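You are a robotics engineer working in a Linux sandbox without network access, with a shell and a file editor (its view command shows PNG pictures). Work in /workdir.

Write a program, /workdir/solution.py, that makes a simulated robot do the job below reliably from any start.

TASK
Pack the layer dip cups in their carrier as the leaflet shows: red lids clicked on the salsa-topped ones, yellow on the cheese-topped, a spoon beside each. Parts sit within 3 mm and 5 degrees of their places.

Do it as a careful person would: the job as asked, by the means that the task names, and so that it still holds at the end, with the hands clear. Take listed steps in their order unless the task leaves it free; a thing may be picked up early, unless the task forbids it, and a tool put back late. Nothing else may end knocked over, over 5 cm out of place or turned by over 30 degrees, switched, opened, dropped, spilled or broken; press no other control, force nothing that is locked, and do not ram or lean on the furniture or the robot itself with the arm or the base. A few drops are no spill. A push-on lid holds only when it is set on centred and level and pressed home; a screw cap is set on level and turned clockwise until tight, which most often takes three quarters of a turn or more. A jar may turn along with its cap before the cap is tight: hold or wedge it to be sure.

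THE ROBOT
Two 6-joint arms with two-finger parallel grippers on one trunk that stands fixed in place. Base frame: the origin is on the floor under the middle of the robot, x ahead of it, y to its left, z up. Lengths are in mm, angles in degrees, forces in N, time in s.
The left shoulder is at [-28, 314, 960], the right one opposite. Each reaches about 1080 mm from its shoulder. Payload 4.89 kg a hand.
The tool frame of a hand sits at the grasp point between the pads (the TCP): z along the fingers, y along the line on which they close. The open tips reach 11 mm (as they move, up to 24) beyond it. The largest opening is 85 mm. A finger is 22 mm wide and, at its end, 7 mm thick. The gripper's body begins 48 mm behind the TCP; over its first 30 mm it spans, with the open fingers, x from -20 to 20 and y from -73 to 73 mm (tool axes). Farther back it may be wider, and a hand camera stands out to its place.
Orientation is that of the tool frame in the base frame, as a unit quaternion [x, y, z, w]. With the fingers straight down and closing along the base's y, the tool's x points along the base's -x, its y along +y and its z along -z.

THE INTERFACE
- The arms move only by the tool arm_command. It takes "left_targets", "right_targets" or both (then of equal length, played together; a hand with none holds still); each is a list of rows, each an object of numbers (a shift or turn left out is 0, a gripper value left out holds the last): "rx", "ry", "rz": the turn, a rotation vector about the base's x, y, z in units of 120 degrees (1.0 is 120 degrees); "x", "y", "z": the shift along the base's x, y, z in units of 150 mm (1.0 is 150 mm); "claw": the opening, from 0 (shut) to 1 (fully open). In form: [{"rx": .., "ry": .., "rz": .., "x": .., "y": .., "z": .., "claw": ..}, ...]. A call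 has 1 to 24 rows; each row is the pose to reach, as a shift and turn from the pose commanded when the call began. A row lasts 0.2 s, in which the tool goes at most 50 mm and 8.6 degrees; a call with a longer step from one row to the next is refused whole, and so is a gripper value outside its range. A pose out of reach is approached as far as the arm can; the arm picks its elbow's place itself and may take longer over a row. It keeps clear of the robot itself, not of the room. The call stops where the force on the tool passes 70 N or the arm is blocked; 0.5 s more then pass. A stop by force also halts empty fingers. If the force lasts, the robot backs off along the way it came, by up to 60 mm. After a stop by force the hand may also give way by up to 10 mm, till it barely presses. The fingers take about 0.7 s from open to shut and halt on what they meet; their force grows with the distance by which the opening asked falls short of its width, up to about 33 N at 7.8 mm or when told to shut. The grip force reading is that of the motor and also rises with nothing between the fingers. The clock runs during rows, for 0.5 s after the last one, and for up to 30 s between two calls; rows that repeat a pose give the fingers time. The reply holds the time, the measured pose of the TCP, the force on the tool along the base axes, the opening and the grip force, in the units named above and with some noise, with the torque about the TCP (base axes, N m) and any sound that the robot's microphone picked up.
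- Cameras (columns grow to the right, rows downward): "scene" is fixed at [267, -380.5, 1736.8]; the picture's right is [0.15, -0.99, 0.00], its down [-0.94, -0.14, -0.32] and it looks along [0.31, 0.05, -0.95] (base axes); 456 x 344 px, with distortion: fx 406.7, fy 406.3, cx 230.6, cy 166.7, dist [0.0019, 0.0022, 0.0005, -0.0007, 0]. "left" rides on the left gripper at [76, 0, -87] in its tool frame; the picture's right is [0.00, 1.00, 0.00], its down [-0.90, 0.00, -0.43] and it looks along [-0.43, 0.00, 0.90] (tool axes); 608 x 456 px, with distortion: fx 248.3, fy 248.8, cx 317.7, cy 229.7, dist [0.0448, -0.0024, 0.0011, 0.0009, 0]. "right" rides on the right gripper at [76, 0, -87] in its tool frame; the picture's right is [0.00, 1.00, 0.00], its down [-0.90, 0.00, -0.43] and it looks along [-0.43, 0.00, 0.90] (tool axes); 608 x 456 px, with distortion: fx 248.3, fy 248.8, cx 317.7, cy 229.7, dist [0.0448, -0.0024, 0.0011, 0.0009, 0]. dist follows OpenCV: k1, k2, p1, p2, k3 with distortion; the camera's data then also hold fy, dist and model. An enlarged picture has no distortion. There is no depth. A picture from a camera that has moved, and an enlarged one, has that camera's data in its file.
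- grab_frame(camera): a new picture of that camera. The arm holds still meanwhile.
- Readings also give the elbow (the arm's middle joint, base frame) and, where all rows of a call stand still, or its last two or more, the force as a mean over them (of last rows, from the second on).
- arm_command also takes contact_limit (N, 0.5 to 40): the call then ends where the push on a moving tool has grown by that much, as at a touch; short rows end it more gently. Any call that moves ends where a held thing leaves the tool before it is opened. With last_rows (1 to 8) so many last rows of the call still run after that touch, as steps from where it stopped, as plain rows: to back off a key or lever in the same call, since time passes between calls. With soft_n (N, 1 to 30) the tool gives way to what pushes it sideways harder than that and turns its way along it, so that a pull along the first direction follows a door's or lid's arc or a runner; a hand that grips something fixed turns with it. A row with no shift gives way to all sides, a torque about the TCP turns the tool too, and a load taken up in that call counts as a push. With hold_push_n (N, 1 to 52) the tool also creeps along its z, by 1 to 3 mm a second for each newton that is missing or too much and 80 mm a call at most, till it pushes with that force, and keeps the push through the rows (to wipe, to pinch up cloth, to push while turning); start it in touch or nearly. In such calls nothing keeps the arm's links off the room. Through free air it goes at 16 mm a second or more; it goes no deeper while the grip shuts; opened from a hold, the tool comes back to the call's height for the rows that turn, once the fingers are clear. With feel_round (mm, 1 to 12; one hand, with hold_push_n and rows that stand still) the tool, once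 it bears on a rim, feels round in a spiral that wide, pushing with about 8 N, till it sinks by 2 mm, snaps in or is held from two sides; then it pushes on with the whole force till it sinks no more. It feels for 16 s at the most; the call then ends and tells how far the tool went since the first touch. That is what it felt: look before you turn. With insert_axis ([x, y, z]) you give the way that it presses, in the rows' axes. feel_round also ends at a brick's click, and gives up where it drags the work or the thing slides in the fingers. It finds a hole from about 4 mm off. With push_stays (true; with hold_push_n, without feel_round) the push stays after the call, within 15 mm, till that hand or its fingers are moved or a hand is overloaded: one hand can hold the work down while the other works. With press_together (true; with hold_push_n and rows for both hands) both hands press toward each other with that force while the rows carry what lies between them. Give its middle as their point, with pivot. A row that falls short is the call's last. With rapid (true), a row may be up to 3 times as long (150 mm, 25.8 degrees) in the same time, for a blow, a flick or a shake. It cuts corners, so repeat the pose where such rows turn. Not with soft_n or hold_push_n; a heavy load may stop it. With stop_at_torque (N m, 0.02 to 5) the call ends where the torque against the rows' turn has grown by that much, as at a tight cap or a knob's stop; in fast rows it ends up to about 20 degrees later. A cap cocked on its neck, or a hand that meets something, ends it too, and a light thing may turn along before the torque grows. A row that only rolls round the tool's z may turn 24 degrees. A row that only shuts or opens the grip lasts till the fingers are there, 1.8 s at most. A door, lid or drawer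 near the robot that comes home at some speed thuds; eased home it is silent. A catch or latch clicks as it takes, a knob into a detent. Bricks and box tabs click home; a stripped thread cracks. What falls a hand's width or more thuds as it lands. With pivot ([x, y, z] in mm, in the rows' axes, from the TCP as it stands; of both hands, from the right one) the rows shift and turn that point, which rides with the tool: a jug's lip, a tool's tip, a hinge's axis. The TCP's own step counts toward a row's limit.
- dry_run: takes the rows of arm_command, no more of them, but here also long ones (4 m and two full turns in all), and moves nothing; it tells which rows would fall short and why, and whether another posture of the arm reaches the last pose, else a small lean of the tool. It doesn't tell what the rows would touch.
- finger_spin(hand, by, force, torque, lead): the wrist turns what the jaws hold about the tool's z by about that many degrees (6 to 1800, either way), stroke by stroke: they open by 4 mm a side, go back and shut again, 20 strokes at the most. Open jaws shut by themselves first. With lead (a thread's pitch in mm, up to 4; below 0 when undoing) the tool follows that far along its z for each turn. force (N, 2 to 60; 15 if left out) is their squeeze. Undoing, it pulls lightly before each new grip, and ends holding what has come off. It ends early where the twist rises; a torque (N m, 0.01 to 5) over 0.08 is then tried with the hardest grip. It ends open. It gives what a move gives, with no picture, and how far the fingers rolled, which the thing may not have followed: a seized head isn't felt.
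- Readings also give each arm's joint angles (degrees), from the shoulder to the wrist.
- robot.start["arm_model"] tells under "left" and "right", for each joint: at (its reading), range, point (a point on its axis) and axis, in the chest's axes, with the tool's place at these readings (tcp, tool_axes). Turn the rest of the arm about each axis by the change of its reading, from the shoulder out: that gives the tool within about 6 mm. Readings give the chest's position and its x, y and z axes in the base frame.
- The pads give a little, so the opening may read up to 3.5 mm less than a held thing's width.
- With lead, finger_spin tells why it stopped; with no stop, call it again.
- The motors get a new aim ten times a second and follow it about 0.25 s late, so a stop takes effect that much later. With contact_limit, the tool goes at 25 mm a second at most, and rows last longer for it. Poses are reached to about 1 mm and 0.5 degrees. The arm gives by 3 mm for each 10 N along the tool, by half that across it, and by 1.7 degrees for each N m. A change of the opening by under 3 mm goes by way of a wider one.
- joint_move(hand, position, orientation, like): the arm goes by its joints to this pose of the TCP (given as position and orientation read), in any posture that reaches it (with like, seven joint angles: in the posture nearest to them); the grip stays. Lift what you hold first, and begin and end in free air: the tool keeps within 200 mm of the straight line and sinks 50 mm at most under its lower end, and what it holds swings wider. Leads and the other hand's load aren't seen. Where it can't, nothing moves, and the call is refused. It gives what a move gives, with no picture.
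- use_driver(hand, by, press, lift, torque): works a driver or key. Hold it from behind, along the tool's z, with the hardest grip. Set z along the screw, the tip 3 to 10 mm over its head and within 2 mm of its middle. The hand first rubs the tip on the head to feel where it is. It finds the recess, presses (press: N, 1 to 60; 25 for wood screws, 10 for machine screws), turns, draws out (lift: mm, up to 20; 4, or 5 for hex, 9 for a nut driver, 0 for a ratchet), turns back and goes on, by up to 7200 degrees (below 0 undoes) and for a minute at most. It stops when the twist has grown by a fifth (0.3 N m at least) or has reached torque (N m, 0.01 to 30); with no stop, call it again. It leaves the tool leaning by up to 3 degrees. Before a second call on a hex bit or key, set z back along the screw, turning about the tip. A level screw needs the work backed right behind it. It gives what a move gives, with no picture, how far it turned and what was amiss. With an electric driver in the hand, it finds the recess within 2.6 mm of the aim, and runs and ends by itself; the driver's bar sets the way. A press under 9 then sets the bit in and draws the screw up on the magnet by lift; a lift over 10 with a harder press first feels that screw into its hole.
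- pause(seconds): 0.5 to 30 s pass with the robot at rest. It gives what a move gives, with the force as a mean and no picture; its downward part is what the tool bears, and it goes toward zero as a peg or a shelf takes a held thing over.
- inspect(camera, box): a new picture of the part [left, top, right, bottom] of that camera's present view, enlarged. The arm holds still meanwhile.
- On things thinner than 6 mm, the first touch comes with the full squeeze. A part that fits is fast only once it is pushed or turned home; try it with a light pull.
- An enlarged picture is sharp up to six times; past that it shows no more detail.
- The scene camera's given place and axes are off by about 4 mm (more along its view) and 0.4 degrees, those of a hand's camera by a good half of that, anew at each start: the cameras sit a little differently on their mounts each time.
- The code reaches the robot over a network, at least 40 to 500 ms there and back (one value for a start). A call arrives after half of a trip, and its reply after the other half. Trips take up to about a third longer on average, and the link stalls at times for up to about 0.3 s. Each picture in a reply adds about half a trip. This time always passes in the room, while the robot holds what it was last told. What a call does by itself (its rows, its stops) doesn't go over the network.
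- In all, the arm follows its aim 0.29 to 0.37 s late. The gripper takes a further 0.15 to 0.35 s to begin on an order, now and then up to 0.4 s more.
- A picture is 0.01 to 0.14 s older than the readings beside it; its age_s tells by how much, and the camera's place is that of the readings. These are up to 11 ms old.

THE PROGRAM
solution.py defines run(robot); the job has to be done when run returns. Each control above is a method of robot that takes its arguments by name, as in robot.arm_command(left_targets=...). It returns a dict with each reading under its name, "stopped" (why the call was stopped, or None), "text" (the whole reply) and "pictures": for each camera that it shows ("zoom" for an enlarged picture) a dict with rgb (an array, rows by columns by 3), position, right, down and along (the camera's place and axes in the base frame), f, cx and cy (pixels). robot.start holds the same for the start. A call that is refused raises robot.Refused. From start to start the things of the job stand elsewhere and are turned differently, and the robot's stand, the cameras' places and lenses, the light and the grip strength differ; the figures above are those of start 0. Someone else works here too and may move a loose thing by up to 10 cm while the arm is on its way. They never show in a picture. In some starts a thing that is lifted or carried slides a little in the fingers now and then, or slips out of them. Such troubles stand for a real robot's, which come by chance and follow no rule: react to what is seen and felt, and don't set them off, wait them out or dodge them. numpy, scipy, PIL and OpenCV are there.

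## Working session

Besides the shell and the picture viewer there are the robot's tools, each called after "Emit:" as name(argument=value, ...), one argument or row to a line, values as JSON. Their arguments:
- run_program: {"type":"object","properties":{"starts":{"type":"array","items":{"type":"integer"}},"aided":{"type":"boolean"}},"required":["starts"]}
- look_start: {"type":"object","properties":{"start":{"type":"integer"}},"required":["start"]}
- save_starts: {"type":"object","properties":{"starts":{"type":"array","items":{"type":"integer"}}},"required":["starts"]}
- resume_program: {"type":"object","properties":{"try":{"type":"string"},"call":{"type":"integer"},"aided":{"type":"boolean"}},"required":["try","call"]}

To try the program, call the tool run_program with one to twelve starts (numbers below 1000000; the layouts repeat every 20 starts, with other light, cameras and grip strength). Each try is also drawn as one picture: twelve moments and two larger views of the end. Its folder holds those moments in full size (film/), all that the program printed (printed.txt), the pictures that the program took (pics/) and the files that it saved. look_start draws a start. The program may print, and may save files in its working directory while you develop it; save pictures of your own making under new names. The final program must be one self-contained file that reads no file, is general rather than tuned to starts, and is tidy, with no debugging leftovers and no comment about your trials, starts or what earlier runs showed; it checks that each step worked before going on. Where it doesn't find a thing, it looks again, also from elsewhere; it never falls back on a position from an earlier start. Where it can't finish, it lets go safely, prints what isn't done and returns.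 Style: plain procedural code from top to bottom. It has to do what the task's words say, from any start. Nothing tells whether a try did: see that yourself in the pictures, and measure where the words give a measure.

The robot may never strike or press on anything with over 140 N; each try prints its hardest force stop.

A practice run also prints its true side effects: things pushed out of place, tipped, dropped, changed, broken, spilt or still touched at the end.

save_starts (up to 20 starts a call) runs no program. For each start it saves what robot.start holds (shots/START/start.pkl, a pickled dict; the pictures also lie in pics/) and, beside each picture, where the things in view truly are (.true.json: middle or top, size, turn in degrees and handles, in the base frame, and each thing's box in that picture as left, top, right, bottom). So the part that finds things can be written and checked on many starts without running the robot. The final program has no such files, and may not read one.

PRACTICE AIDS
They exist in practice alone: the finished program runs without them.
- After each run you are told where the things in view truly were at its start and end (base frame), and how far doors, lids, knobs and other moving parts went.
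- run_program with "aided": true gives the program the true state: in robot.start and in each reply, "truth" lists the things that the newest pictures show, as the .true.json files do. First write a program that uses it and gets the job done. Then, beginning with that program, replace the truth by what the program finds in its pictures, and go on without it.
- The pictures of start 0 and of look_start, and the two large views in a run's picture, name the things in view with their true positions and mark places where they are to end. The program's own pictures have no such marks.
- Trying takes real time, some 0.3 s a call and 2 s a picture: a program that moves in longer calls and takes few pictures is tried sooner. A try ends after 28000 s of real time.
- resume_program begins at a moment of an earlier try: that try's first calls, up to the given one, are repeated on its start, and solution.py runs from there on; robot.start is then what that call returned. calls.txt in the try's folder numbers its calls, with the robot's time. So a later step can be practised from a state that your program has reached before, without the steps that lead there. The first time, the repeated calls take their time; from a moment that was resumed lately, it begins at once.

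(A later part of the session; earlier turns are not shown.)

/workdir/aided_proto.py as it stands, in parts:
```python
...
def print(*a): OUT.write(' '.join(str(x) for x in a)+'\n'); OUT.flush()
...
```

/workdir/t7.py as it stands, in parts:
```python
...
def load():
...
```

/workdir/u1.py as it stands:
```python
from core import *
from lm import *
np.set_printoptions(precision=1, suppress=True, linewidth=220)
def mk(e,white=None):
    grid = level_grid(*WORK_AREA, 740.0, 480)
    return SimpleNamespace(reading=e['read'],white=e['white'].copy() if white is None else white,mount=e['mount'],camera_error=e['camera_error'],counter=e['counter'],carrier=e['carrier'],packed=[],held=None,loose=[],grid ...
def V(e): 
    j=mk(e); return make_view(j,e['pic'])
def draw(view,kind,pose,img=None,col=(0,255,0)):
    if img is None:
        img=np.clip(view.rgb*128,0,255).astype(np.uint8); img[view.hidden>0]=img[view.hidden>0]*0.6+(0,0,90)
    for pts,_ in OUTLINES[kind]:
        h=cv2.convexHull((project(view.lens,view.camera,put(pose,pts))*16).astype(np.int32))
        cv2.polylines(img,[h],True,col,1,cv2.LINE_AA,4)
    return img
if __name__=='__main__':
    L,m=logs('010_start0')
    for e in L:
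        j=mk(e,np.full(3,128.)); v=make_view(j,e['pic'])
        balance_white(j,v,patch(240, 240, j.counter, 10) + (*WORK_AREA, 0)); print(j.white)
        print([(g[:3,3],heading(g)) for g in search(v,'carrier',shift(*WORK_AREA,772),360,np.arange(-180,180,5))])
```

Emit:
run_program(
  starts=[32,33,34,35,36,37,38,39,40,41,42,43],
  aided=true,
)

```text
start 32: the program ran to its end; ended at 642 s after 446 calls; force stops 0; side effects: none; picture: runs/019_start32/film.png
truly, at the start (base frame, mm): cup carrier middle [619.0, -324.0, 756.0], turned -88.0 degrees; hot dip cup middle [695.0, -77.0, 774.0], turned -88.0 degrees; tasting spoon middle [492.0, -246.0, 793.0], turned -100.0 degrees; hot dip cup middle [429.0, -160.0, 774.0], turned -110.0 degrees; tasting spoon middle [485.0, -283.0, 793.0], turned -100.0 degrees; mild dip cup middle [659.0, -158.0, 774.0], turned -1.0 degrees; tasting spoon middle [479.0, -321.0, 793.0], turned -100.0 degrees; mild dip cup middle [515.0, -117.0, 774.0], turned 67.0 degrees; tasting spoon middle [472.0, -358.0, 793.0], turned -100.0 degrees; red cup lid middle [620.0, -514.0, 747.0], turned 179.0 degrees; red cup lid middle [522.0, -559.0, 747.0], turned 2.0 degrees; yellow cup lid middle [438.0, -485.0, 747.0], turned 106.0 degrees; yellow cup lid middle [707.0, -578.0, 747.0], turned -127.0 degrees; auger middle [615.0, -5.0, 839.0], turned -90.0 degrees; auger bearing middle [530.0, 10.0, 757.0], turned -90.0 degrees; auger rest middle [615.0, -5.0, 754.0], turned -90.0 degrees
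truly, at the end (base frame, mm): cup carrier middle [620.0, -324.0, 756.0], turned -88.0 degrees; hot dip cup middle [579.0, -285.0, 778.0], turned -131.0 degrees; tasting spoon middle [656.0, -227.0, 793.0], turned -88.0 degrees; hot dip cup middle [658.0, -283.0, 778.0], turned -105.0 degrees; tasting spoon middle [579.0, -229.0, 793.0], turned -88.0 degrees; mild dip cup middle [661.0, -363.0, 778.0], turned 16.0 degrees; tasting spoon middle [663.0, -421.0, 793.0], turned -88.0 degrees; mild dip cup middle [583.0, -366.0, 778.0], turned 83.0 degrees; tasting spoon middle [584.0, -423.0, 793.0], turned -88.0 degrees; red cup lid middle [658.0, -283.0, 811.0], turned 167.0 degrees; red cup lid middle [579.0, -285.0, 811.0], turned -56.0 degrees; yellow cup lid middle [661.0, -363.0, 811.0], turned 123.0 degrees; yellow cup lid middle [583.0, -366.0, 811.0], turned -171.0 degrees; small fountain tier middle [451.0, 355.0, 755.0], turned -90.0 degrees; thumb nut middle [465.0, 160.0, 751.0], turned -90.0 degrees; medium fountain tier middle [520.0, 467.0, 756.0], turned -90.0 degrees
CHECK ok worst 1.6 tilt 2 []

start 33: the program ran to its end; ended at 597 s after 430 calls; force stops 0; side effects: none; picture: runs/019_start33/film.png
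truly, at the start (base frame, mm): cup carrier middle [601.0, -225.0, 756.0], turned -91.0 degrees; hot dip cup middle [699.0, -62.0, 774.0], turned -99.0 degrees; tasting spoon middle [402.0, -140.0, 793.0], turned -109.0 degrees; hot dip cup middle [375.0, -6.0, 774.0], turned 113.0 degrees; tasting spoon middle [390.0, -176.0, 793.0], turned -109.0 degrees; mild dip cup middle [586.0, -49.0, 774.0], turned -13.0 degrees; tasting spoon middle [378.0, -212.0, 793.0], turned -109.0 degrees; mild dip cup middle [484.0, -25.0, 774.0], turned 66.0 degrees; tasting spoon middle [365.0, -248.0, 793.0], turned -109.0 degrees; red cup lid middle [570.0, -410.0, 747.0], turned -154.0 degrees; red cup lid middle [423.0, -347.0, 747.0], turned -87.0 degrees; yellow cup lid middle [464.0, -507.0, 747.0], turned 91.0 degrees; yellow cup lid middle [675.0, -442.0, 747.0], turned -65.0 degrees; auger middle [565.0, 45.0, 839.0], turned -90.0 degrees; fountain tower middle [660.0, 90.0, 824.0], turned -90.0 degrees; auger rest middle [565.0, 45.0, 754.0], turned -90.0 degrees
truly, at the end (base frame, mm): cup carrier middle [600.0, -225.0, 756.0], turned -91.0 degrees; hot dip cup middle [562.0, -184.0, 778.0], turned -87.0 degrees; tasting spoon middle [642.0, -129.0, 793.0], turned -92.0 degrees; hot dip cup middle [639.0, -185.0, 778.0], turned 111.0 degrees; tasting spoon middle [564.0, -127.0, 793.0], turned -90.0 degrees; mild dip cup middle [637.0, -266.0, 778.0], turned -29.0 degrees; tasting spoon middle [636.0, -324.0, 793.0], turned -91.0 degrees; mild dip cup middle [560.0, -265.0, 778.0], turned 65.0 degrees; tasting spoon middle [558.0, -321.0, 793.0], turned -91.0 degrees; red cup lid middle [639.0, -185.0, 811.0], turned -155.0 degrees; red cup lid middle [562.0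, -184.0, 811.0], turned -73.0 degrees; yellow cup lid middle [560.0, -265.0, 811.0], turned 30.0 degrees; yellow cup lid middle [637.0, -266.0, 811.0], turned -111.0 degrees; small fountain tier middle [401.0, 405.0, 755.0], turned -90.0 degrees; fountain base middle [552.0, 295.0, 789.0], turned -90.0 degrees; thumb nut middle [415.0, 210.0, 751.0], turned -90.0 degrees
CHECK ok worst 1.9 tilt 2 []

start 34: the program ran to its end; ended at 689 s after 462 calls; force stops 0; side effects: none; picture: runs/019_start34/film.png
truly, at the start (base frame, mm): cup carrier middle [755.0, -328.0, 756.0], turned -91.0 degrees; hot dip cup middle [805.0, -150.0, 774.0], turned -134.0 degrees; tasting spoon middle [609.0, -301.0, 793.0], turned -113.0 degrees; hot dip cup middle [549.0, -140.0, 774.0], turned -172.0 degrees; tasting spoon middle [594.0, -336.0, 793.0], turned -113.0 degrees; mild dip cup middle [711.0, -136.0, 774.0], turned -9.0 degrees; tasting spoon middle [579.0, -371.0, 793.0], turned -113.0 degrees; mild dip cup middle [630.0, -161.0, 774.0], turned 60.0 degrees; tasting spoon middle [564.0, -406.0, 793.0], turned -113.0 degrees; red cup lid middle [728.0, -494.0, 747.0], turned -80.0 degrees; red cup lid middle [599.0, -547.0, 747.0], turned 84.0 degrees; yellow cup lid middle [512.0, -519.0, 747.0], turned -82.0 degrees; yellow cup lid middle [793.0, -579.0, 747.0], turned -12.0 degrees; heat knob middle [555.0, -20.0, 749.0], turned -90.0 degrees; thumb nut middle [565.0, 48.0, 751.0], turned -90.0 degrees; auger bearing middle [630.0, -40.0, 757.0], turned -90.0 degrees
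truly, at the end (base frame, mm): cup carrier middle [755.0, -328.0, 756.0], turned -91.0 degrees; hot dip cup middle [718.0, -286.0, 778.0], turned -150.0 degrees; tasting spoon middle [797.0, -233.0, 793.0], turned -91.0 degrees; hot dip cup middle [795.0, -289.0, 778.0], turned -165.0 degrees; tasting spoon middle [718.0, -231.0, 793.0], turned -91.0 degrees; mild dip cup middle [794.0, -369.0, 778.0], turned -25.0 degrees; tasting spoon middle [792.0, -427.0, 793.0], turned -91.0 degrees; mild dip cup middle [716.0, -366.0, 778.0], turned 72.0 degrees; tasting spoon middle [715.0, -425.0, 793.0], turned -91.0 degrees; red cup lid middle [795.0, -289.0, 811.0], turned -96.0 degrees; red cup lid middle [718.0, -286.0, 811.0], turned 83.0 degrees; yellow cup lid middle [716.0, -366.0, 811.0], turned -68.0 degrees; yellow cup lid middle [794.0, -369.0, 811.0], turned 62.0 degrees; small fountain tier middle [551.0, 305.0, 755.0], turned -90.0 degrees; medium fountain tier middle [620.0, 417.0, 756.0], turned -90.0 degrees; auger middle [715.0, -55.0, 839.0], turned -90.0 degrees
CHECK ok worst 1.9 tilt 3 []

start 35: the program ran to its end; ended at 617 s after 426 calls; force stops 0; side effects: none; picture: runs/019_start35/film.png
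truly, at the start (base frame, mm): cup carrier middle [736.0, -254.0, 756.0], turned -89.0 degrees; hot dip cup middle [807.0, -71.0, 774.0], turned -121.0 degrees; tasting spoon middle [551.0, -189.0, 793.0], turned -79.0 degrees; hot dip cup middle [544.0, -70.0, 774.0], turned 151.0 degrees; tasting spoon middle [559.0, -227.0, 793.0], turned -79.0 degrees; mild dip cup middle [707.0, -53.0, 774.0], turned 9.0 degrees; tasting spoon middle [566.0, -264.0, 793.0], turned -79.0 degrees; mild dip cup middle [627.0, -50.0, 774.0], turned 10.0 degrees; tasting spoon middle [573.0, -301.0, 793.0], turned -79.0 degrees; red cup lid middle [687.0, -422.0, 747.0], turned -99.0 degrees; red cup lid middle [680.0, -523.0, 747.0], turned 113.0 degrees; yellow cup lid middle [561.0, -413.0, 747.0], turned -26.0 degrees; yellow cup lid middle [791.0, -427.0, 747.0], turned -97.0 degrees; auger middle [715.0, 45.0, 839.0], turned -90.0 degrees; auger bearing middle [630.0, 60.0, 757.0], turned -90.0 degrees; heat knob middle [555.0, 80.0, 749.0], turned -90.0 degrees
truly, at the end (base frame, mm): cup carrier middle [737.0, -253.0, 756.0], turned -89.0 degrees; hot dip cup middle [697.0, -213.0, 778.0], turned -120.0 degrees; tasting spoon middle [774.0, -156.0, 793.0], turned -89.0 degrees; hot dip cup middle [775.0, -212.0, 778.0], turned 152.0 degrees; tasting spoon middle [697.0, -158.0, 793.0], turned -89.0 degrees; mild dip cup middle [776.0, -292.0, 778.0], turned 19.0 degrees; tasting spoon middle [777.0, -351.0, 793.0], turned -89.0 degrees; mild dip cup middle [698.0, -293.0, 778.0], turned 24.0 degrees; tasting spoon middle [699.0, -350.0, 793.0], turned -90.0 degrees; red cup lid middle [775.0, -212.0, 811.0], turned -142.0 degrees; red cup lid middle [697.0, -213.0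, 811.0], turned 55.0 degrees; yellow cup lid middle [698.0, -293.0, 811.0], turned -25.0 degrees; yellow cup lid middle [776.0, -292.0, 811.0], turned -141.0 degrees; small fountain tier middle [551.0, 405.0, 755.0], turned -90.0 degrees; thumb nut middle [565.0, 210.0, 751.0], turned -90.0 degrees; spoon rest middle [562.0, -242.0, 752.0], turned -79.0 degrees
CHECK ok worst 1.8 tilt 3 []

start 36: the program ran to its end; ended at 586 s after 409 calls; force stops 0; side effects: none; picture: runs/019_start36/film.png
truly, at the start (base frame, mm): cup carrier middle [735.0, -242.0, 756.0], turned -93.0 degrees; hot dip cup middle [820.0, -46.0, 774.0], turned -54.0 degrees; tasting spoon middle [519.0, -182.0, 793.0], turned -91.0 degrees; hot dip cup middle [545.0, -32.0, 774.0], turned -143.0 degrees; tasting spoon middle [519.0, -220.0, 793.0], turned -91.0 degrees; mild dip cup middle [594.0, -160.0, 774.0], turned 115.0 degrees; tasting spoon middle [518.0, -258.0, 793.0], turned -91.0 degrees; mild dip cup middle [722.0, -67.0, 774.0], turned 173.0 degrees; tasting spoon middle [517.0, -296.0, 793.0], turned -91.0 degrees; red cup lid middle [721.0, -490.0, 747.0], turned 122.0 degrees; red cup lid middle [617.0, -457.0, 747.0], turned -98.0 degrees; yellow cup lid middle [511.0, -412.0, 747.0], turned 35.0 degrees; yellow cup lid middle [824.0, -499.0, 747.0], turned -27.0 degrees; auger middle [715.0, 45.0, 839.0], turned -90.0 degrees; heat knob middle [555.0, 80.0, 749.0], turned -90.0 degrees; auger bearing middle [630.0, 60.0, 757.0], turned -90.0 degrees
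truly, at the end (base frame, mm): cup carrier middle [736.0, -242.0, 756.0], turned -93.0 degrees; hot dip cup middle [700.0, -200.0, 778.0], turned -90.0 degrees; tasting spoon middle [780.0, -148.0, 793.0], turned -93.0 degrees; hot dip cup middle [777.0, -204.0, 778.0], turned -145.0 degrees; tasting spoon middle [702.0, -145.0, 793.0], turned -93.0 degrees; mild dip cup middle [774.0, -284.0, 778.0], turned 127.0 degrees; tasting spoon middle [771.0, -342.0, 793.0], turned -93.0 degrees; mild dip cup middle [696.0, -280.0, 778.0], turned -176.0 degrees; tasting spoon middle [693.0, -338.0, 793.0], turned -93.0 degrees; red cup lid middle [700.0, -200.0, 811.0], turned 59.0 degrees; red cup lid middle [777.0, -204.0, 811.0], turned -115.0 degrees; yellow cup lid middle [774.0, -284.0, 811.0], turned 33.0 degrees; yellow cup lid middle [696.0, -280.0, 811.0], turned -75.0 degrees; small fountain tier middle [551.0, 405.0, 755.0], turned -90.0 degrees; thumb nut middle [565.0, 210.0, 751.0], turned -90.0 degrees; thumb nut middle [565.0, 148.0, 751.0], turned -90.0 degrees
CHECK ok worst 1.9 tilt 2 []

start 37: the program ran to its end; ended at 643 s after 434 calls; force stops 0; side effects: none; picture: runs/019_start37/film.png
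truly, at the start (base frame, mm): cup carrier middle [738.0, -247.0, 756.0], turned -89.0 degrees; hot dip cup middle [797.0, -79.0, 774.0], turned -92.0 degrees; tasting spoon middle [527.0, -198.0, 793.0], turned -70.0 degrees; hot dip cup middle [541.0, -27.0, 774.0], turned -21.0 degrees; tasting spoon middle [540.0, -233.0, 793.0], turned -70.0 degrees; mild dip cup middle [718.0, -68.0, 774.0], turned 4.0 degrees; tasting spoon middle [553.0, -269.0, 793.0], turned -70.0 degrees; mild dip cup middle [529.0, -124.0, 774.0], turned 177.0 degrees; tasting spoon middle [566.0, -305.0, 793.0], turned -70.0 degrees; red cup lid middle [732.0, -418.0, 747.0], turned 17.0 degrees; red cup lid middle [541.0, -407.0, 747.0], turned -154.0 degrees; yellow cup lid middle [584.0, -508.0, 747.0], turned 26.0 degrees; yellow cup lid middle [875.0, -458.0, 747.0], turned -69.0 degrees; auger middle [715.0, 45.0, 839.0], turned -90.0 degrees; heat knob middle [555.0, 80.0, 749.0], turned -90.0 degrees; auger bearing middle [630.0, 60.0, 757.0], turned -90.0 degrees
truly, at the end (base frame, mm): cup carrier middle [738.0, -246.0, 756.0], turned -89.0 degrees; hot dip cup middle [698.0, -208.0, 778.0], turned -91.0 degrees; tasting spoon middle [775.0, -150.0, 793.0], turned -89.0 degrees; hot dip cup middle [776.0, -205.0, 778.0], turned -20.0 degrees; tasting spoon middle [698.0, -152.0, 793.0], turned -89.0 degrees; mild dip cup middle [779.0, -286.0, 778.0], turned 20.0 degrees; tasting spoon middle [780.0, -344.0, 793.0], turned -89.0 degrees; mild dip cup middle [701.0, -288.0, 778.0], turned 178.0 degrees; tasting spoon middle [701.0, -345.0, 793.0], turned -88.0 degrees; red cup lid middle [776.0, -205.0, 811.0], turned -12.0 degrees; red cup lid middle [698.0, -208.0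, 811.0], turned -154.0 degrees; yellow cup lid middle [701.0, -288.0, 811.0], turned -3.0 degrees; yellow cup lid middle [779.0, -286.0, 811.0], turned 23.0 degrees; small fountain tier middle [551.0, 405.0, 755.0], turned -90.0 degrees; thumb nut middle [565.0, 210.0, 751.0], turned -90.0 degrees; spoon rest middle [545.0, -248.0, 752.0], turned -70.0 degrees
CHECK ok worst 2.4 tilt 3 []

start 38: the program ran to its end; ended at 662 s after 387 calls; force stops 0; side effects: none; picture: runs/019_start38/film.png
truly, at the start (base frame, mm): cup carrier middle [698.0, -250.0, 756.0], turned -93.0 degrees; hot dip cup middle [697.0, -75.0, 774.0], turned -123.0 degrees; tasting spoon middle [557.0, -203.0, 793.0], turned -94.0 degrees; hot dip cup middle [432.0, -10.0, 774.0], turned 59.0 degrees; tasting spoon middle [555.0, -240.0, 793.0], turned -94.0 degrees; mild dip cup middle [608.0, -56.0, 774.0], turned 170.0 degrees; tasting spoon middle [552.0, -278.0, 793.0], turned -94.0 degrees; mild dip cup middle [487.0, -102.0, 774.0], turned -16.0 degrees; tasting spoon middle [550.0, -316.0, 793.0], turned -94.0 degrees; red cup lid middle [657.0, -512.0, 747.0], turned 120.0 degrees; red cup lid middle [552.0, -504.0, 747.0], turned -19.0 degrees; yellow cup lid middle [488.0, -395.0, 747.0], turned 166.0 degrees; yellow cup lid middle [638.0, -426.0, 747.0], turned -92.0 degrees; auger middle [665.0, 45.0, 839.0], turned -90.0 degrees; auger bearing middle [580.0, 60.0, 757.0], turned -90.0 degrees; heat knob middle [505.0, 80.0, 749.0], turned -90.0 degrees
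truly, at the end (base frame, mm): cup carrier middle [699.0, -250.0, 756.0], turned -93.0 degrees; hot dip cup middle [662.0, -207.0, 778.0], turned -126.0 degrees; tasting spoon middle [743.0, -156.0, 793.0], turned -93.0 degrees; hot dip cup middle [739.0, -212.0, 778.0], turned 26.0 degrees; tasting spoon middle [665.0, -151.0, 793.0], turned -93.0 degrees; mild dip cup middle [735.0, -291.0, 778.0], turned -179.0 degrees; tasting spoon middle [733.0, -350.0, 793.0], turned -93.0 degrees; mild dip cup middle [657.0, -288.0, 778.0], turned -3.0 degrees; tasting spoon middle [654.0, -345.0, 793.0], turned -93.0 degrees; red cup lid middle [739.0, -212.0, 811.0], turned 178.0 degrees; red cup lid middle [662.0, -207.0, 811.0], turned -52.0 degrees; yellow cup lid middle [657.0, -288.0, 811.0], turned 179.0 degrees; yellow cup lid middle [735.0, -291.0, 811.0], turned -127.0 degrees; small fountain tier middle [501.0, 405.0, 755.0], turned -90.0 degrees; thumb nut middle [515.0, 210.0, 751.0], turned -90.0 degrees; thumb nut middle [515.0, 148.0, 751.0], turned -90.0 degrees
CHECK ok worst 1.3 tilt 2 []

start 39: the program ran to its end; ended at 850 s after 457 calls; force stops 0; side effects: none; picture: runs/019_start39/film.png
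truly, at the start (base frame, mm): cup carrier middle [462.0, -249.0, 756.0], turned -104.0 degrees; hot dip cup middle [574.0, -50.0, 774.0], turned -87.0 degrees; tasting spoon middle [281.0, -143.0, 793.0], turned -101.0 degrees; hot dip cup middle [280.0, -9.0, 774.0], turned -32.0 degrees; tasting spoon middle [274.0, -181.0, 793.0], turned -101.0 degrees; mild dip cup middle [470.0, -53.0, 774.0], turned 41.0 degrees; tasting spoon middle [266.0, -218.0, 793.0], turned -101.0 degrees; mild dip cup middle [369.0, -35.0, 774.0], turned 68.0 degrees; tasting spoon middle [259.0, -255.0, 793.0], turned -101.0 degrees; red cup lid middle [466.0, -427.0, 747.0], turned 87.0 degrees; red cup lid middle [354.0, -449.0, 747.0], turned -111.0 degrees; yellow cup lid middle [229.0, -364.0, 747.0], turned 10.0 degrees; yellow cup lid middle [490.0, -505.0, 747.0], turned 174.0 degrees; auger middle [465.0, 45.0, 839.0], turned -90.0 degrees; fountain tower middle [560.0, 90.0, 824.0], turned -90.0 degrees; auger rest middle [465.0, 45.0, 754.0], turned -90.0 degrees
truly, at the end (base frame, mm): cup carrier middle [462.0, -250.0, 756.0], turned -104.0 degrees; hot dip cup middle [435.0, -202.0, 778.0], turned 33.0 degrees; tasting spoon middle [524.0, -166.0, 793.0], turned -103.0 degrees; hot dip cup middle [509.0, -221.0, 778.0], turned -121.0 degrees; tasting spoon middle [449.0, -147.0, 793.0], turned -104.0 degrees; mild dip cup middle [491.0, -299.0, 778.0], turned 11.0 degrees; tasting spoon middle [450.0, -385.0, 762.0], turned -103.0 degrees; mild dip cup middle [416.0, -280.0, 778.0], turned 40.0 degrees; tasting spoon middle [401.0, -336.0, 793.0], turned -104.0 degrees; red cup lid middle [509.0, -221.0, 811.0], turned 61.0 degrees; red cup lid middle [435.0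, -202.0, 811.0], turned -140.0 degrees; yellow cup lid middle [491.0, -299.0, 811.0], turned 70.0 degrees; yellow cup lid middle [416.0, -280.0, 811.0], turned 145.0 degrees; fountain base middle [453.0, 295.0, 789.0], turned -90.0 degrees; small fountain tier middle [301.0, 405.0, 755.0], turned -90.0 degrees; thumb nut middle [315.0, 210.0, 751.0], turned -90.0 degrees
Not done: a spoon does not sit right in its place.
CHECK BAD worst 51.4 tilt 65 [('tasting spoon', [450.0, -385.0, 762.0], 65), ('tasting spoon', 97.0, 39.0)]

start 40: the program ran to its end; ended at 654 s after 437 calls; force stops 0; side effects: none; picture: runs/019_start40/film.png
truly, at the start (base frame, mm): cup carrier middle [685.0, -335.0, 756.0], turned -90.0 degrees; hot dip cup middle [754.0, -132.0, 774.0], turned -108.0 degrees; tasting spoon middle [487.0, -273.0, 793.0], turned -58.0 degrees; hot dip cup middle [485.0, -163.0, 774.0], turned -76.0 degrees; tasting spoon middle [507.0, -305.0, 793.0], turned -58.0 degrees; mild dip cup middle [665.0, -164.0, 774.0], turned 21.0 degrees; tasting spoon middle [527.0, -338.0, 793.0], turned -58.0 degrees; mild dip cup middle [574.0, -142.0, 774.0], turned 40.0 degrees; tasting spoon middle [547.0, -370.0, 793.0], turned -58.0 degrees; red cup lid middle [657.0, -536.0, 747.0], turned -175.0 degrees; red cup lid middle [541.0, -474.0, 747.0], turned -57.0 degrees; yellow cup lid middle [514.0, -575.0, 747.0], turned 103.0 degrees; yellow cup lid middle [760.0, -586.0, 747.0], turned -114.0 degrees; auger middle [665.0, -55.0, 839.0], turned -90.0 degrees; auger bearing middle [580.0, -40.0, 757.0], turned -90.0 degrees; heat knob middle [505.0, -20.0, 749.0], turned -90.0 degrees
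truly, at the end (base frame, mm): cup carrier middle [685.0, -337.0, 756.0], turned -90.0 degrees; hot dip cup middle [646.0, -297.0, 778.0], turned -155.0 degrees; tasting spoon middle [725.0, -238.0, 793.0], turned -90.0 degrees; hot dip cup middle [725.0, -297.0, 778.0], turned -76.0 degrees; tasting spoon middle [646.0, -241.0, 793.0], turned -90.0 degrees; mild dip cup middle [725.0, -377.0, 778.0], turned 37.0 degrees; tasting spoon middle [725.0, -435.0, 793.0], turned -90.0 degrees; mild dip cup middle [647.0, -377.0, 778.0], turned 55.0 degrees; tasting spoon middle [646.0, -435.0, 793.0], turned -90.0 degrees; red cup lid middle [646.0, -297.0, 811.0], turned -159.0 degrees; red cup lid middle [725.0, -297.0, 811.0], turned -42.0 degrees; yellow cup lid middle [725.0, -377.0, 811.0], turned 89.0 degrees; yellow cup lid middle [647.0, -377.0, 811.0], turned -126.0 degrees; small fountain tier middle [501.0, 305.0, 755.0], turned -90.0 degrees; medium fountain tier middle [570.0, 417.0, 756.0], turned -90.0 degrees; auger middle [665.0, -55.0, 839.0], turned -90.0 degrees
CHECK ok worst 2.2 tilt 3 []

start 41: the program ran to its end; ended at 714 s after 459 calls; force stops 0; side effects: none; picture: runs/019_start41/film.png
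truly, at the start (base frame, mm): cup carrier middle [755.0, -301.0, 756.0], turned -90.0 degrees; hot dip cup middle [805.0, -99.0, 774.0], turned -99.0 degrees; tasting spoon middle [543.0, -201.0, 793.0], turned -87.0 degrees; hot dip cup middle [486.0, -19.0, 774.0], turned 4.0 degrees; tasting spoon middle [545.0, -239.0, 793.0], turned -87.0 degrees; mild dip cup middle [717.0, -130.0, 774.0], turned -20.0 degrees; tasting spoon middle [548.0, -277.0, 793.0], turned -87.0 degrees; mild dip cup middle [554.0, -93.0, 774.0], turned 5.0 degrees; tasting spoon middle [550.0, -315.0, 793.0], turned -87.0 degrees; red cup lid middle [634.0, -556.0, 747.0], turned 86.0 degrees; red cup lid middle [684.0, -475.0, 747.0], turned -104.0 degrees; yellow cup lid middle [571.0, -405.0, 747.0], turned -8.0 degrees; yellow cup lid middle [854.0, -546.0, 747.0], turned 123.0 degrees; auger middle [715.0, -5.0, 839.0], turned -90.0 degrees; heat knob middle [555.0, 30.0, 749.0], turned -90.0 degrees; auger bearing middle [630.0, 10.0, 757.0], turned -90.0 degrees
truly, at the end (base frame, mm): cup carrier middle [755.0, -301.0, 756.0], turned -90.0 degrees; hot dip cup middle [716.0, -262.0, 778.0], turned -114.0 degrees; tasting spoon middle [794.0, -205.0, 793.0], turned -90.0 degrees; hot dip cup middle [795.0, -261.0, 778.0], turned -25.0 degrees; tasting spoon middle [716.0, -203.0, 793.0], turned -89.0 degrees; mild dip cup middle [795.0, -340.0, 778.0], turned -93.0 degrees; tasting spoon middle [795.0, -396.0, 793.0], turned -90.0 degrees; mild dip cup middle [717.0, -342.0, 778.0], turned 24.0 degrees; tasting spoon middle [717.0, -399.0, 793.0], turned -89.0 degrees; red cup lid middle [795.0, -261.0, 811.0], turned 162.0 degrees; red cup lid middle [716.0, -262.0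, 811.0], turned -148.0 degrees; yellow cup lid middle [795.0, -340.0, 811.0], turned -83.0 degrees; yellow cup lid middle [717.0, -342.0, 811.0], turned 138.0 degrees; small fountain tier middle [551.0, 355.0, 755.0], turned -90.0 degrees; thumb nut middle [565.0, 160.0, 751.0], turned -90.0 degrees; spoon rest middle [547.0, -256.0, 752.0], turned -86.0 degrees
CHECK ok worst 2.2 tilt 3 []

start 42: the program ran to its end; ended at 673 s after 471 calls; force stops 0; side effects: none; picture: runs/019_start42/film.png
truly, at the start (base frame, mm): cup carrier middle [766.0, -367.0, 756.0], turned -88.0 degrees; hot dip cup middle [806.0, -131.0, 774.0], turned -110.0 degrees; tasting spoon middle [610.0, -244.0, 793.0], turned -94.0 degrees; hot dip cup middle [523.0, -172.0, 774.0], turned 24.0 degrees; tasting spoon middle [607.0, -282.0, 793.0], turned -94.0 degrees; mild dip cup middle [713.0, -168.0, 774.0], turned 6.0 degrees; tasting spoon middle [604.0, -319.0, 793.0], turned -94.0 degrees; mild dip cup middle [613.0, -149.0, 774.0], turned -101.0 degrees; tasting spoon middle [601.0, -357.0, 793.0], turned -94.0 degrees; red cup lid middle [718.0, -559.0, 747.0], turned 36.0 degrees; red cup lid middle [546.0, -435.0, 747.0], turned 133.0 degrees; yellow cup lid middle [591.0, -544.0, 747.0], turned -178.0 degrees; yellow cup lid middle [853.0, -573.0, 747.0], turned -135.0 degrees; auger middle [715.0, -55.0, 839.0], turned -90.0 degrees; heat knob middle [555.0, -20.0, 749.0], turned -90.0 degrees; auger bearing middle [630.0, -40.0, 757.0], turned -90.0 degrees
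truly, at the end (base frame, mm): cup carrier middle [767.0, -367.0, 756.0], turned -88.0 degrees; hot dip cup middle [727.0, -329.0, 778.0], turned -168.0 degrees; tasting spoon middle [803.0, -270.0, 793.0], turned -88.0 degrees; hot dip cup middle [805.0, -326.0, 778.0], turned 20.0 degrees; tasting spoon middle [725.0, -271.0, 793.0], turned -88.0 degrees; mild dip cup middle [808.0, -406.0, 778.0], turned 68.0 degrees; tasting spoon middle [809.0, -464.0, 793.0], turned -88.0 degrees; mild dip cup middle [730.0, -409.0, 778.0], turned -85.0 degrees; tasting spoon middle [732.0, -467.0, 793.0], turned -88.0 degrees; red cup lid middle [805.0, -326.0, 811.0], turned -7.0 degrees; red cup lid middle [727.0, -329.0, 811.0], turned 149.0 degrees; yellow cup lid middle [808.0, -406.0, 811.0], turned 94.0 degrees; yellow cup lid middle [730.0, -409.0, 811.0], turned 151.0 degrees; small fountain tier middle [551.0, 305.0, 755.0], turned -90.0 degrees; medium fountain tier middle [620.0, 417.0, 756.0], turned -90.0 degrees; auger middle [715.0, -55.0, 839.0], turned -90.0 degrees
CHECK ok worst 1.8 tilt 2 []

start 43: the program ran to its end; ended at 692 s after 460 calls; force stops 0; side effects: none; picture: runs/019_start43/film.png
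truly, at the start (base frame, mm): cup carrier middle [683.0, -254.0, 756.0], turned -99.0 degrees; hot dip cup middle [791.0, -50.0, 774.0], turned -92.0 degrees; tasting spoon middle [522.0, -185.0, 793.0], turned -120.0 degrees; hot dip cup middle [479.0, -44.0, 774.0], turned -39.0 degrees; tasting spoon middle [503.0, -219.0, 793.0], turned -120.0 degrees; mild dip cup middle [700.0, -35.0, 774.0], turned 35.0 degrees; tasting spoon middle [484.0, -252.0, 793.0], turned -120.0 degrees; mild dip cup middle [568.0, -13.0, 774.0], turned 94.0 degrees; tasting spoon middle [466.0, -285.0, 793.0], turned -120.0 degrees; red cup lid middle [660.0, -507.0, 747.0], turned -140.0 degrees; red cup lid middle [569.0, -439.0, 747.0], turned 82.0 degrees; yellow cup lid middle [467.0, -492.0, 747.0], turned 62.0 degrees; yellow cup lid middle [760.0, -454.0, 747.0], turned 84.0 degrees; auger middle [665.0, 45.0, 839.0], turned -90.0 degrees; auger bearing middle [580.0, 60.0, 757.0], turned -90.0 degrees; heat knob middle [505.0, 80.0, 749.0], turned -90.0 degrees
truly, at the end (base frame, mm): cup carrier middle [685.0, -254.0, 756.0], turned -99.0 degrees; hot dip cup middle [653.0, -209.0, 778.0], turned -116.0 degrees; tasting spoon middle [739.0, -165.0, 793.0], turned -99.0 degrees; hot dip cup middle [731.0, -220.0, 778.0], turned -33.0 degrees; tasting spoon middle [661.0, -153.0, 793.0], turned -99.0 degrees; mild dip cup middle [718.0, -299.0, 778.0], turned -6.0 degrees; tasting spoon middle [708.0, -356.0, 793.0], turned -99.0 degrees; mild dip cup middle [641.0, -288.0, 778.0], turned 71.0 degrees; tasting spoon middle [632.0, -345.0, 793.0], turned -99.0 degrees; red cup lid middle [653.0, -209.0, 811.0], turned 166.0 degrees; red cup lid middle [731.0, -220.0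, 811.0], turned 27.0 degrees; yellow cup lid middle [641.0, -288.0, 811.0], turned 24.0 degrees; yellow cup lid middle [718.0, -299.0, 811.0], turned 29.0 degrees; small fountain tier middle [501.0, 405.0, 755.0], turned -90.0 degrees; thumb nut middle [515.0, 210.0, 751.0], turned -90.0 degrees; thumb nut middle [515.0, 148.0, 751.0], turned -90.0 degrees
CHECK ok worst 1.5 tilt 1 []
```

```bash
cd /workdir && python ev.py 019 | cut -c1-700
```

```text
019_start32 #1@51 F2 | #1@51 F1 | #9@455 rim | #9@468 feel | #9@468 the right tool went since the first touch: [0.3, 0.2, -27.3] [-0. | #9@468  row 2 : it sank and bears again, or is hel | #10@514 rim | #12@641 CHECK ok worst 1.6 tilt 2 []
019_start33 #9@433 rim | #12@597 CHECK ok worst 1.9 tilt 2 []
019_start34 #1@56 F2 | #1@56 F1 | #4@223 tilt4 | #4@223 HELD tilt4 [-0.2, -0.2, -0.1] pic47 | #11@586 rim | #12@689 CHECK ok worst 1.9 tilt 3 []
019_start35 #3@140  row 5 : the held thing left the tool; the  | #3@145 F2 gap 63.9 | #3@145 F1 | #10@492 rim | #10@501 feel | #10@501 the right tool went since the first touch: [-1.0, 0.1, -27.5] [0. | #10@501  row 2 : it sank and bears again, or is hel | #12@598 rim | #12@616 CHECK ok worst 1.8 tilt 3 []
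019_start36 #10@469 rim | #12@585 CHECK ok worst 1.9 tilt 2 []
019_start37 #6@267 F2 | #6@267 F1 | #12@598 rim | #12@613 feel | #12@613 the right tool went since the first touch: [0.2, -0.4, -0.1] [1.2 | #12@642 CHECK ok worst 2.4 tilt 3 []
019_start38 #12@661 CHECK ok worst 1.3 tilt 2 []
019_start39 #2@128 F2 | #2@128 F1 | #11@681 HELD tilt5 [13.8, 0.3, 26.4] pic97 | #11@683 HELD tilt5 [14.6, 0.0, 26.5] pic98 | #11@686 rim | #11@688 HELD tilt6 [19.6, -0.8, 0.8] pic99 | #11@701 rim | #11@702 HELD tilt7 [20.2, 0.6, 0.6] pic100 | #11@706 rim | #11@706 feel | #11@706 the right tool went since the first touch: [-0.9, 3.0, 0.4] [-1.0 | #11@725 rim | #11@727 HELD tilt14 [20.7, 5.3, 0.7] pic101 | #11@753 F1 | ... | #12@848 CHECK BAD worst 51.4 tilt 65
019_start40 #10@494 rim | #10@512 feel | #10@512 the right tool went since the first touch: [0.0, -0.3, -0.1] [0.9 | #11@583 rim | #12@653 CHECK ok worst 2.2 tilt 3 []
019_start41 #5@233 F2 | #5@233 F1 | #8@426 rim | #8@426 feel | #8@426 the right tool went since the first touch: [-1.2, -2.1, -7.2] [-1 | #8@426  row 2 : it sank and bears again, or is hel | #9@493 rim | #12@683 feel | #12@683 the right tool went since the first touch: [0.2, -0.3, -0.1] [0.0 | #12@713 CHECK ok worst 2.2 tilt 3 []
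019_start42 #1@51 F2 | #1@51 F1 | #9@438  row 5 : the held thing left the tool; the  | #9@442 F2 gap 13.8 | #9@442 F1 | #9@485 rim | #12@673 CHECK ok worst 1.8 tilt 2 []
019_start43 #9@468 rim | #10@554 feel | #10@554 the right tool went since the first touch: [-0.6, 0.6, -27.1] [0. | #10@554  row 2 : it sank and bears again, or is hel | #11@606 rim | #12@691 CHECK ok worst 1.5 tilt 1 []
```

```bash
cd /workdir && grep -n "pack spoon" runs/019_start39/out.txt; awk '/pack spoon/{n++} n==3' runs/019_start39/out.txt | cut -c1-190 | head -70
```

```text
272: 519.9 pack spoon <[-97.  39. -28.] h-0 l0.0>
306: 582.4 pack spoon <[-97. -39. -28.] h-0 l0.0>
340: 640.5 pack spoon <[ 97.  39. -28.] h-0 l0.0>
398: 753.6 pack spoon <[ 97. -39. -28.] h-0 l0.0>
 640.5 pack spoon <[ 97.  39. -28.] h-0 l0.0>
 640.5   fetch_spoon spoon
 640.5     choose <[ 271.4 -196.1  864.2] h-11 l12.0>
 645.8     fit rack <[ 271.8 -195.7  764.2] h-101 l0.0> share 0.93 err [0.8 0.3 0.2] truetilt 0 dyaw -0 pic91
 645.8     spoons_in [19.0, 57.0]
 645.8     choose <[ 268.2 -214.4  832.2] h-11 l24.0>
 649.9     fit spoon <[ 268.4 -213.6  744.3] h-101 l3.4> share 0.62 err [1.  0.5 0.2] truetilt 3 dyaw 0 pic92
 649.9     fit spoon <[ 268.6 -213.9  744.2] h79 l4.3> share 0.38 err [ 1.8 -0.6  0.1] truetilt 3 dyaw 180 pic92
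 649.9     close_in rack <[ 268.2 -214.4  832.2] h-11 l24.0> 22
 653.9       fit rack <[ 271.8 -195.6  764.2] h-101 l0.0> share 0.95 err [0.8 0.4 0.2] truetilt 0 dyaw 0 pic93
 655.9       settle miss [ 0.5  0.1 -0.2]
 660.3       fit rack <[ 271.9 -195.6  764.2] h-101 l0.0> share 0.92 err [0.9 0.4 0.2] truetilt 0 dyaw 0 pic94
 662.3       settle miss [-0.   0.9 -0.4]
 665.1       fit rack <[ 271.9 -195.6  764.2] h-101 l0.0> share 0.97 err [0.9 0.4 0.2] truetilt 0 dyaw 0 pic95
 667.2       settle miss [ 0.5  0.1 -0.4]
 667.2     -> True
 667.2     take spoon <[ 268.3 -214.2  744.2] h-101 l0.0>
 671.0     -> True gap 3.6
 671.0   -> True
 671.0   seat_spoon <[ 97.  39. -28.] h-0 l0.0>
 671.0     choose <[ 478.1 -352.6  832.7] h-13 l23.6>
 676.8     fit carrier <[ 463.4 -249.5  772.2] h-104 l0.0> share 1.00 err [0.4 0.5 0.2] truetilt 0 dyaw 0 pic96
 681.2     held [-46.8   0.1  76. ] [-18.7 -18.4  89.1] gap 3.6 err [13.8  0.3 26.4] truetilt 5 dyaw -0 pic97
 681.2     NOTE stopped in row 2 (right hand): the force on the tool changed by as much as was asked; the commanded pose now lies on the row's line, as far along as the tool got [0.7, 0.9, 1
 683.2     settle miss [-11.2   2.2 -22.2]
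 683.2     held [-47.9  -0.   75.4] [-18.7 -18.3  89.2] gap 3.6 err [14.6  0.  26.5] truetilt 5 dyaw -0 pic98
 683.2     fit carrier <[ 463.4 -249.5  772.2] h-104 l0.0> share 0.98 err [0.4 0.5 0.2] truetilt 0 dyaw 0 pic98
 683.2     NOTE stopped in row 2 (right hand): the force on the tool changed by as much as was asked; the commanded pose now lies on the row's line, as far along as the tool got [-0.7, 0.9, 
 685.2     settle miss [-12.8   2.6 -23.2]
 685.2     NOTE stopped in row 2 (right hand): the force on the tool changed by as much as was asked; the commanded pose now lies on the row's line, as far along as the tool got [-0.5, -0.6,
 686.6     lower 54.21
 688.1     held [-62.7   0.2  97.6] [-18.8 -18.1  89.1] gap 3.6 err [19.6 -0.8  0.8] truetilt 6 dyaw -0 pic99
 688.1     fit carrier <[ 463.6 -249.6  772.2] h-104 l0.0> share 0.98 err [0.6 0.4 0.2] truetilt 0 dyaw 0 pic99
 699.5     settle miss [ 0.1  0.4 -0.1]
 699.5     NOTE stopped in row 4 (right hand): the force on the tool changed by as much as was asked; the commanded pose now lies on the row's line, as far along as the tool got [0.6, 0.1, 0
 701.3     lower 27.78
 702.8     held [-62.9   0.4  97. ] [-18.8 -18.   89.1] gap 3.6 err [20.2  0.6  0.6] truetilt 7 dyaw -1 pic100
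 702.8     fit carrier <[ 463.2 -249.3  772.2] h-104 l0.0> share 1.00 err [0.2 0.7 0.2] truetilt 0 dyaw 0 pic100
 705.0     settle miss [ 0.3  0.1 -0.4]
 705.0     NOTE stopped in row 4 (right hand): the force on the tool changed by as much as was asked; the commanded pose now lies on the row's line, as far along as the tool got [-0.5, 0.1, 
 706.7     lower 28.11
 706.7     feel_in 5
 706.7       NOTE the right tool went since the first touch: [-0.9, 3.0, 0.4] [-1.0, 1.4, 4.7]
 724.4     NOTE stopped in row 2 (right hand): the force on the tool changed by as much as was asked; the commanded pose now lies on the row's line, as far along as the tool got [0.4, 1.0, 2
 725.7     lower 28.37
 727.1     held [-63.1   0.4  97.4] [-18.8 -18.   89.1] gap 2.2 err [20.7  5.3  0.7] truetilt 14 dyaw -5 pic101
 727.1     fit carrier <[ 463.5 -250.   772.2] h-104 l0.0> share 0.99 err [0.5 0.  0.2] truetilt 0 dyaw 0 pic101
 736.4     settle miss [ 0.2 -0.  -0.2]
 743.6     lower -3.40
 743.6   -> True
 745.3   check_packed spoon <[ 97.  39. -28.] h-0 l0.0>
 747.8     fit spoon <[ 478.4 -352.9  744.3] h-104 l3.0> share 0.00 err [26.8 29.6 31.2] truetilt 65 dyaw 0 pic102
 747.8     fit carrier <[ 463.2 -250.   772.2] h-104 l0.0> share 0.99 err [ 0.2 -0.   0.2] truetilt 0 dyaw 0 pic102
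 750.6     fit spoon <[ 478.2 -352.9  744.3] h-104 l3.0> share 0.00 err [26.6 29.6 31.2] truetilt 65 dyaw 0 pic103
 750.6     fit carrier <[ 463.4 -249.9  772.2] h-104 l0.0> share 0.98 err [0.4 0.1 0.2] truetilt 0 dyaw 0 pic103
 753.6     fit spoon <[ 478.4 -352.8  744.3] h-104 l3.0> share 0.00 err [26.8 29.7 31.2] truetilt 65 dyaw 0 pic104
 753.6     fit carrier <[ 463.6 -250.   772.2] h-104 l0.0> share 0.96 err [0.6 0.  0.2] truetilt 0 dyaw 0 pic104
 753.6   -> False
```

```bash
cd /workdir && cat show.py && python show.py 019_start39 97 99 100 87 && grep -h "^.\{6\} *held" runs/019_*/out.txt | grep "gap [0-5]\.[0-9] " | sed 's/.*held//' | cut -c1-100 | awk 'NR%6==0'
```

```text
from u1 import *
import sys
ims=[];lab=[];cache={}
for a in sys.argv[1:]:
    if '_' in a: run=a; L,m=logs(run); continue
    e=L[int(a)]; v=V(e); img=np.clip(v.rgb*128,0,255).astype(np.uint8); img[v.hidden>0]=img[v.hidden>0]*0.8+(0,0,50)
    for f in e.get('fits',[]):
        if f[2]>.5 and f[0]!='carrier': draw(v,f[0],f[1],img,(0,255,0))
    for k,P,sh in e.get('skins',[]):
        h=cv2.convexHull((project(v.lens,v.camera,body(k,P))*16).astype(np.int32)); cv2.polylines(img,[h],True,(0,255,255),1,cv2.LINE_AA,4)
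    ims.append(img); lab.append(a)
sheet(ims,2 if len(ims) in (2,4) else 3,.75,labels=lab)
 [ 0.5  0.6 88.8] [ 0.3 -0.1 90.2] gap 3.8 err [-0.3  0.3 -0. ] truetilt 1 dyaw -0 pic91
 [-0.1  0.5 87.9] [ 0.1 -0.6 90. ] gap 3.3 err [-0.7  0.7  0. ] truetilt 1 dyaw -0 pic111
 [-0.7  1.2 88.7] [ 0.4 -0.2 90.3] gap 2.9 err [ 0.8  1.4 -1.4] truetilt 1 dyaw -0 pic87
 [-0.2  0.7 87.6] [ 0.1 -0.2 89.6] gap 3.2 err [-0.   0.1  0.8] truetilt 1 dyaw -0 pic79
 [ 0.6  0.5 86.7] [ 0.2 -0.3 90.2] gap 3.3 err [-0.7  0.3  1.7] truetilt 1 dyaw -0 pic99
 [-0.2  0.7 87.7] [ 0.3 -0.1 89.5] gap 3.5 err [-0.8  0.3 -0.3] truetilt 1 dyaw 0 pic79
 [-0.7  0.6 88.3] [ 0.2 -0.  89.7] gap 3.3 err [-0.3  0.6 -0.3] truetilt 1 dyaw 0 pic99
 [ 0.6  1.5 88.1] [ 0.2  0.6 89.9] gap 3.4 err [ 0.   1.4 -0.8] truetilt 0 dyaw 0 pic77
 [ 0.1  1.4 87.7] [ 0.2  0.1 90. ] gap 3.4 err [-0.8  0.7 -0.2] truetilt 0 dyaw 0 pic104
 [-0.9  1.  88.4] [-0.3  0.1 90.1] gap 3.2 err [0.8 0.1 0.6] truetilt 0 dyaw 0 pic97
 [-0.7  0.3 87.7] [ 0.1 -0.1 90. ] gap 3.2 err [0.  0.4 0.2] truetilt 0 dyaw -0 pic76
 [-0.9  0.3 87.9] [-0.1  0.1 90.3] gap 3.2 err [ 0.5 -0.1  0.6] truetilt 0 dyaw -1 pic103
 [-46.8   0.1  76. ] [-18.7 -18.4  89.1] gap 3.6 err [13.8  0.3 26.4] truetilt 5 dyaw -0 pic97
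 [-40.9   0.7  78.5] [-19.  -19.1  88.8] gap 3.2 err [ 5.3 -0.6 -0.3] truetilt 1 dyaw -0 pic112
 [-0.4  0.6 88.1] [-0.1 -0.2 90. ] gap 3.6 err [-0.7  0.6  0.8] truetilt 1 dyaw -0 pic86
 [-0.8  0.4 87.8] [ 0.1 -0.1 89.7] gap 3.2 err [-0.2  0.3  0.4] truetilt 1 dyaw 0 pic106
 [-0.2  1.4 88.5] [-0.1 -0.1 89.9] gap 3.6 err [-0.2  0.8  0.5] truetilt 1 dyaw -0 pic89
 [-0.3  1.3 87.2] [-0.2 -0.1 90.5] gap 3.3 err [-0.1  0.3  1.4] truetilt 0 dyaw -1 pic109
 [-0.1  1.1 88.3] [ 0.4 -0.1 90.1] gap 3.2 err [-0.1  0.4 -0.8] truetilt 0 dyaw -0 pic103
 [-0.3  1.3 87.7] [-0.2 -0.2 90.4] gap 3.6 err [-1.1  0.9  0.2] truetilt 0 dyaw -1 pic76
 [-0.1  1.3 87.4] [ 0.3  0.  90. ] gap 3.5 err [-1.   1.7  1.3] truetilt 0 dyaw 0 pic89
 [ 0.5  1.3 89.2] [ 0.4  0.6 89.9] gap 3.3 err [-0.5  1.5 -0. ] truetilt 0 dyaw -0 pic109
```

View /workdir/m.png

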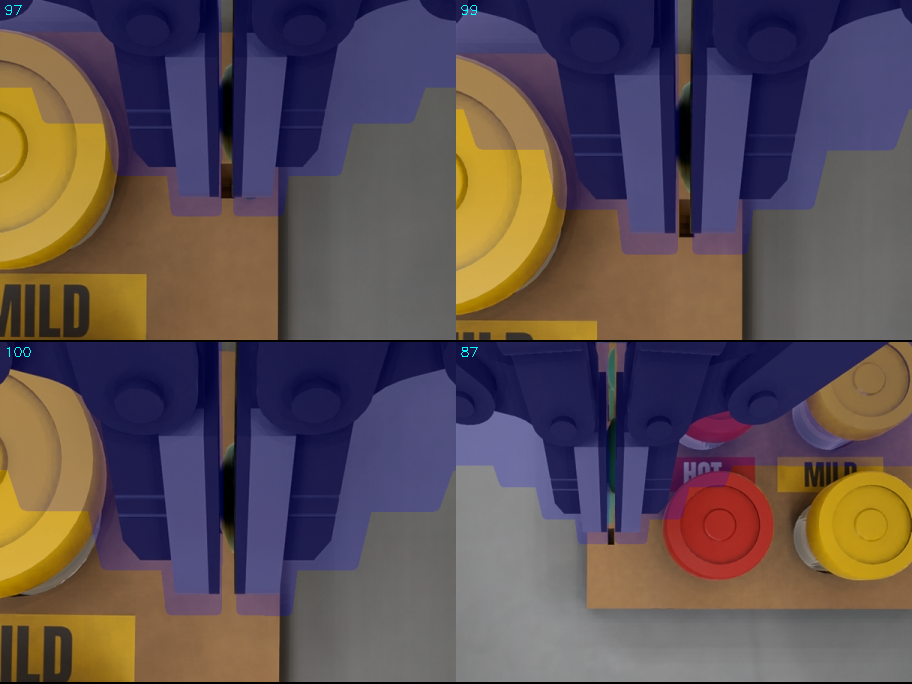

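```bash
cd /workdir && for d in runs/01[3459]_*; do echo -n "$(basename $d | sed s/_start/:/) "; grep "close_in rack" $d/out.txt | sed 's/.* l\([0-9]*\)\..*/\1/' | tr '\n' ',' ; echo -n "  "; done; echo; awk '/pack spoon/{n++} n>=1' runs/019_start39/out.txt | grep "held\|lower" | cut -c1-130; python - <<'EOF'
import pickle,glob
s=pickle.load(open(glob.glob('shots/*/start.pkl')[0],'rb'))
print({k:v for k,v in s['arm_model']['right'].items() if k in('range','at')})
EOF
python show.py 019_start39 112 113 019_start40 86 87
```

```text
013:10 0,0,0,0,  013:11 0,0,0,0,  013:12 0,0,0,0,  013:14 0,0,0,0,  013:16 0,0,0,0,  013:17 0,0,0,0,  013:18 0,0,0,0,  013:3 0,0,0,0,  013:4 0,0,0,0,  013:5 0,0,0,0,  013:6 0,0,0,0,  013:7 0,0,0,0,0,  014:20 0,0,0,0,  014:21 0,0,0,0,  014:22 0,0,0,0,  014:23 0,0,0,0,  014:24 0,0,0,0,  014:25 0,0,0,0,  014:26 0,0,0,0,  014:27 0,0,0,0,  014:28 0,0,0,0,  014:29 0,0,0,0,  014:30 0,0,0,0,0,  014:31 0,0,0,0,  015:15 0,0,0,0,0,  015:21 0,0,0,0,  015:23 0,0,0,0,  015:29 0,0,0,0,  015:3 0,0,0,0,  019:32 0,0,0,0,  019:33 0,0,0,0,  019:34 0,0,0,0,  019:35 0,0,0,0,  019:36 0,0,0,0,  019:37 0,0,0,0,  019:38 0,0,0,0,  019:39 24,24,24,24,  019:40 0,0,0,0,  019:41 0,0,0,0,  019:42 0,0,0,0,0,  019:43 0,0,0,0,  
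 562.0     held [-36.6   1.   79.9] [-19.1 -18.7  88.6] gap 3.3 err [ 0.8  0.2 -0.7] truetilt 0 dyaw 0 pic79
 567.7     held [-36.8   1.   79.7] [-19.  -18.5  88.6] gap 3.3 err [ 0.6  0.8 -0.2] truetilt 0 dyaw -0 pic80
 578.4     lower 0.38
 624.2     held [-35.    1.   81.6] [-18.4 -18.5  88.5] gap 3.7 err [ 0.5  0.2 -0.3] truetilt 1 dyaw 0 pic88
 628.6     held [-35.    1.1  81.6] [-18.5 -18.4  88.6] gap 3.6 err [0.6 0.6 0.6] truetilt 1 dyaw 0 pic89
 636.5     lower -0.41
 681.2     held [-46.8   0.1  76. ] [-18.7 -18.4  89.1] gap 3.6 err [13.8  0.3 26.4] truetilt 5 dyaw -0 pic97
 683.2     held [-47.9  -0.   75.4] [-18.7 -18.3  89.2] gap 3.6 err [14.6  0.  26.5] truetilt 5 dyaw -0 pic98
 686.6     lower 54.21
 688.1     held [-62.7   0.2  97.6] [-18.8 -18.1  89.1] gap 3.6 err [19.6 -0.8  0.8] truetilt 6 dyaw -0 pic99
 701.3     lower 27.78
 702.8     held [-62.9   0.4  97. ] [-18.8 -18.   89.1] gap 3.6 err [20.2  0.6  0.6] truetilt 7 dyaw -1 pic100
 706.7     lower 28.11
 725.7     lower 28.37
 727.1     held [-63.1   0.4  97.4] [-18.8 -18.   89.1] gap 2.2 err [20.7  5.3  0.7] truetilt 14 dyaw -5 pic101
 743.6     lower -3.40
 792.4     held [-37.3   0.9  80. ] [-19.  -19.2  88.7] gap 3.9 err [ 1.6 -0.3  0.2] truetilt 1 dyaw 0 pic111
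 798.0     held [-40.9   0.7  78.5] [-19.  -19.1  88.8] gap 3.2 err [ 5.3 -0.6 -0.3] truetilt 1 dyaw -0 pic112
 808.9     lower 27.59
 810.4     held [-38.9   1.   78.9] [-19.  -19.   88.8] gap 3.3 err [ 3.5 -0.1  0.6] truetilt 1 dyaw -1 pic113
 822.9     lower 28.24
 824.3     held [-40.5   0.6  78.4] [-19.  -18.8  88.8] gap 3.2 err [ 5.5 -1.3  0.6] truetilt 0 dyaw -1 pic114
 828.2     lower 27.94
 828.2       NOTE stopped in row 2 (right hand): it sank and bears again, or is held from two sides; the commanded pose is now the
 839.4     lower 0.12
{'at': [-23.07, -26.73, 0.0, 128.96, 102.22, 90.0, -23.06], 'range': [[-170.0, 170.0], [-95.0, 112.0], [0.0, 0.0], [2.0, 164.0], [-66.0, 273.0], [-170.0, 170.0], [-175.0, 175.0]]}
```

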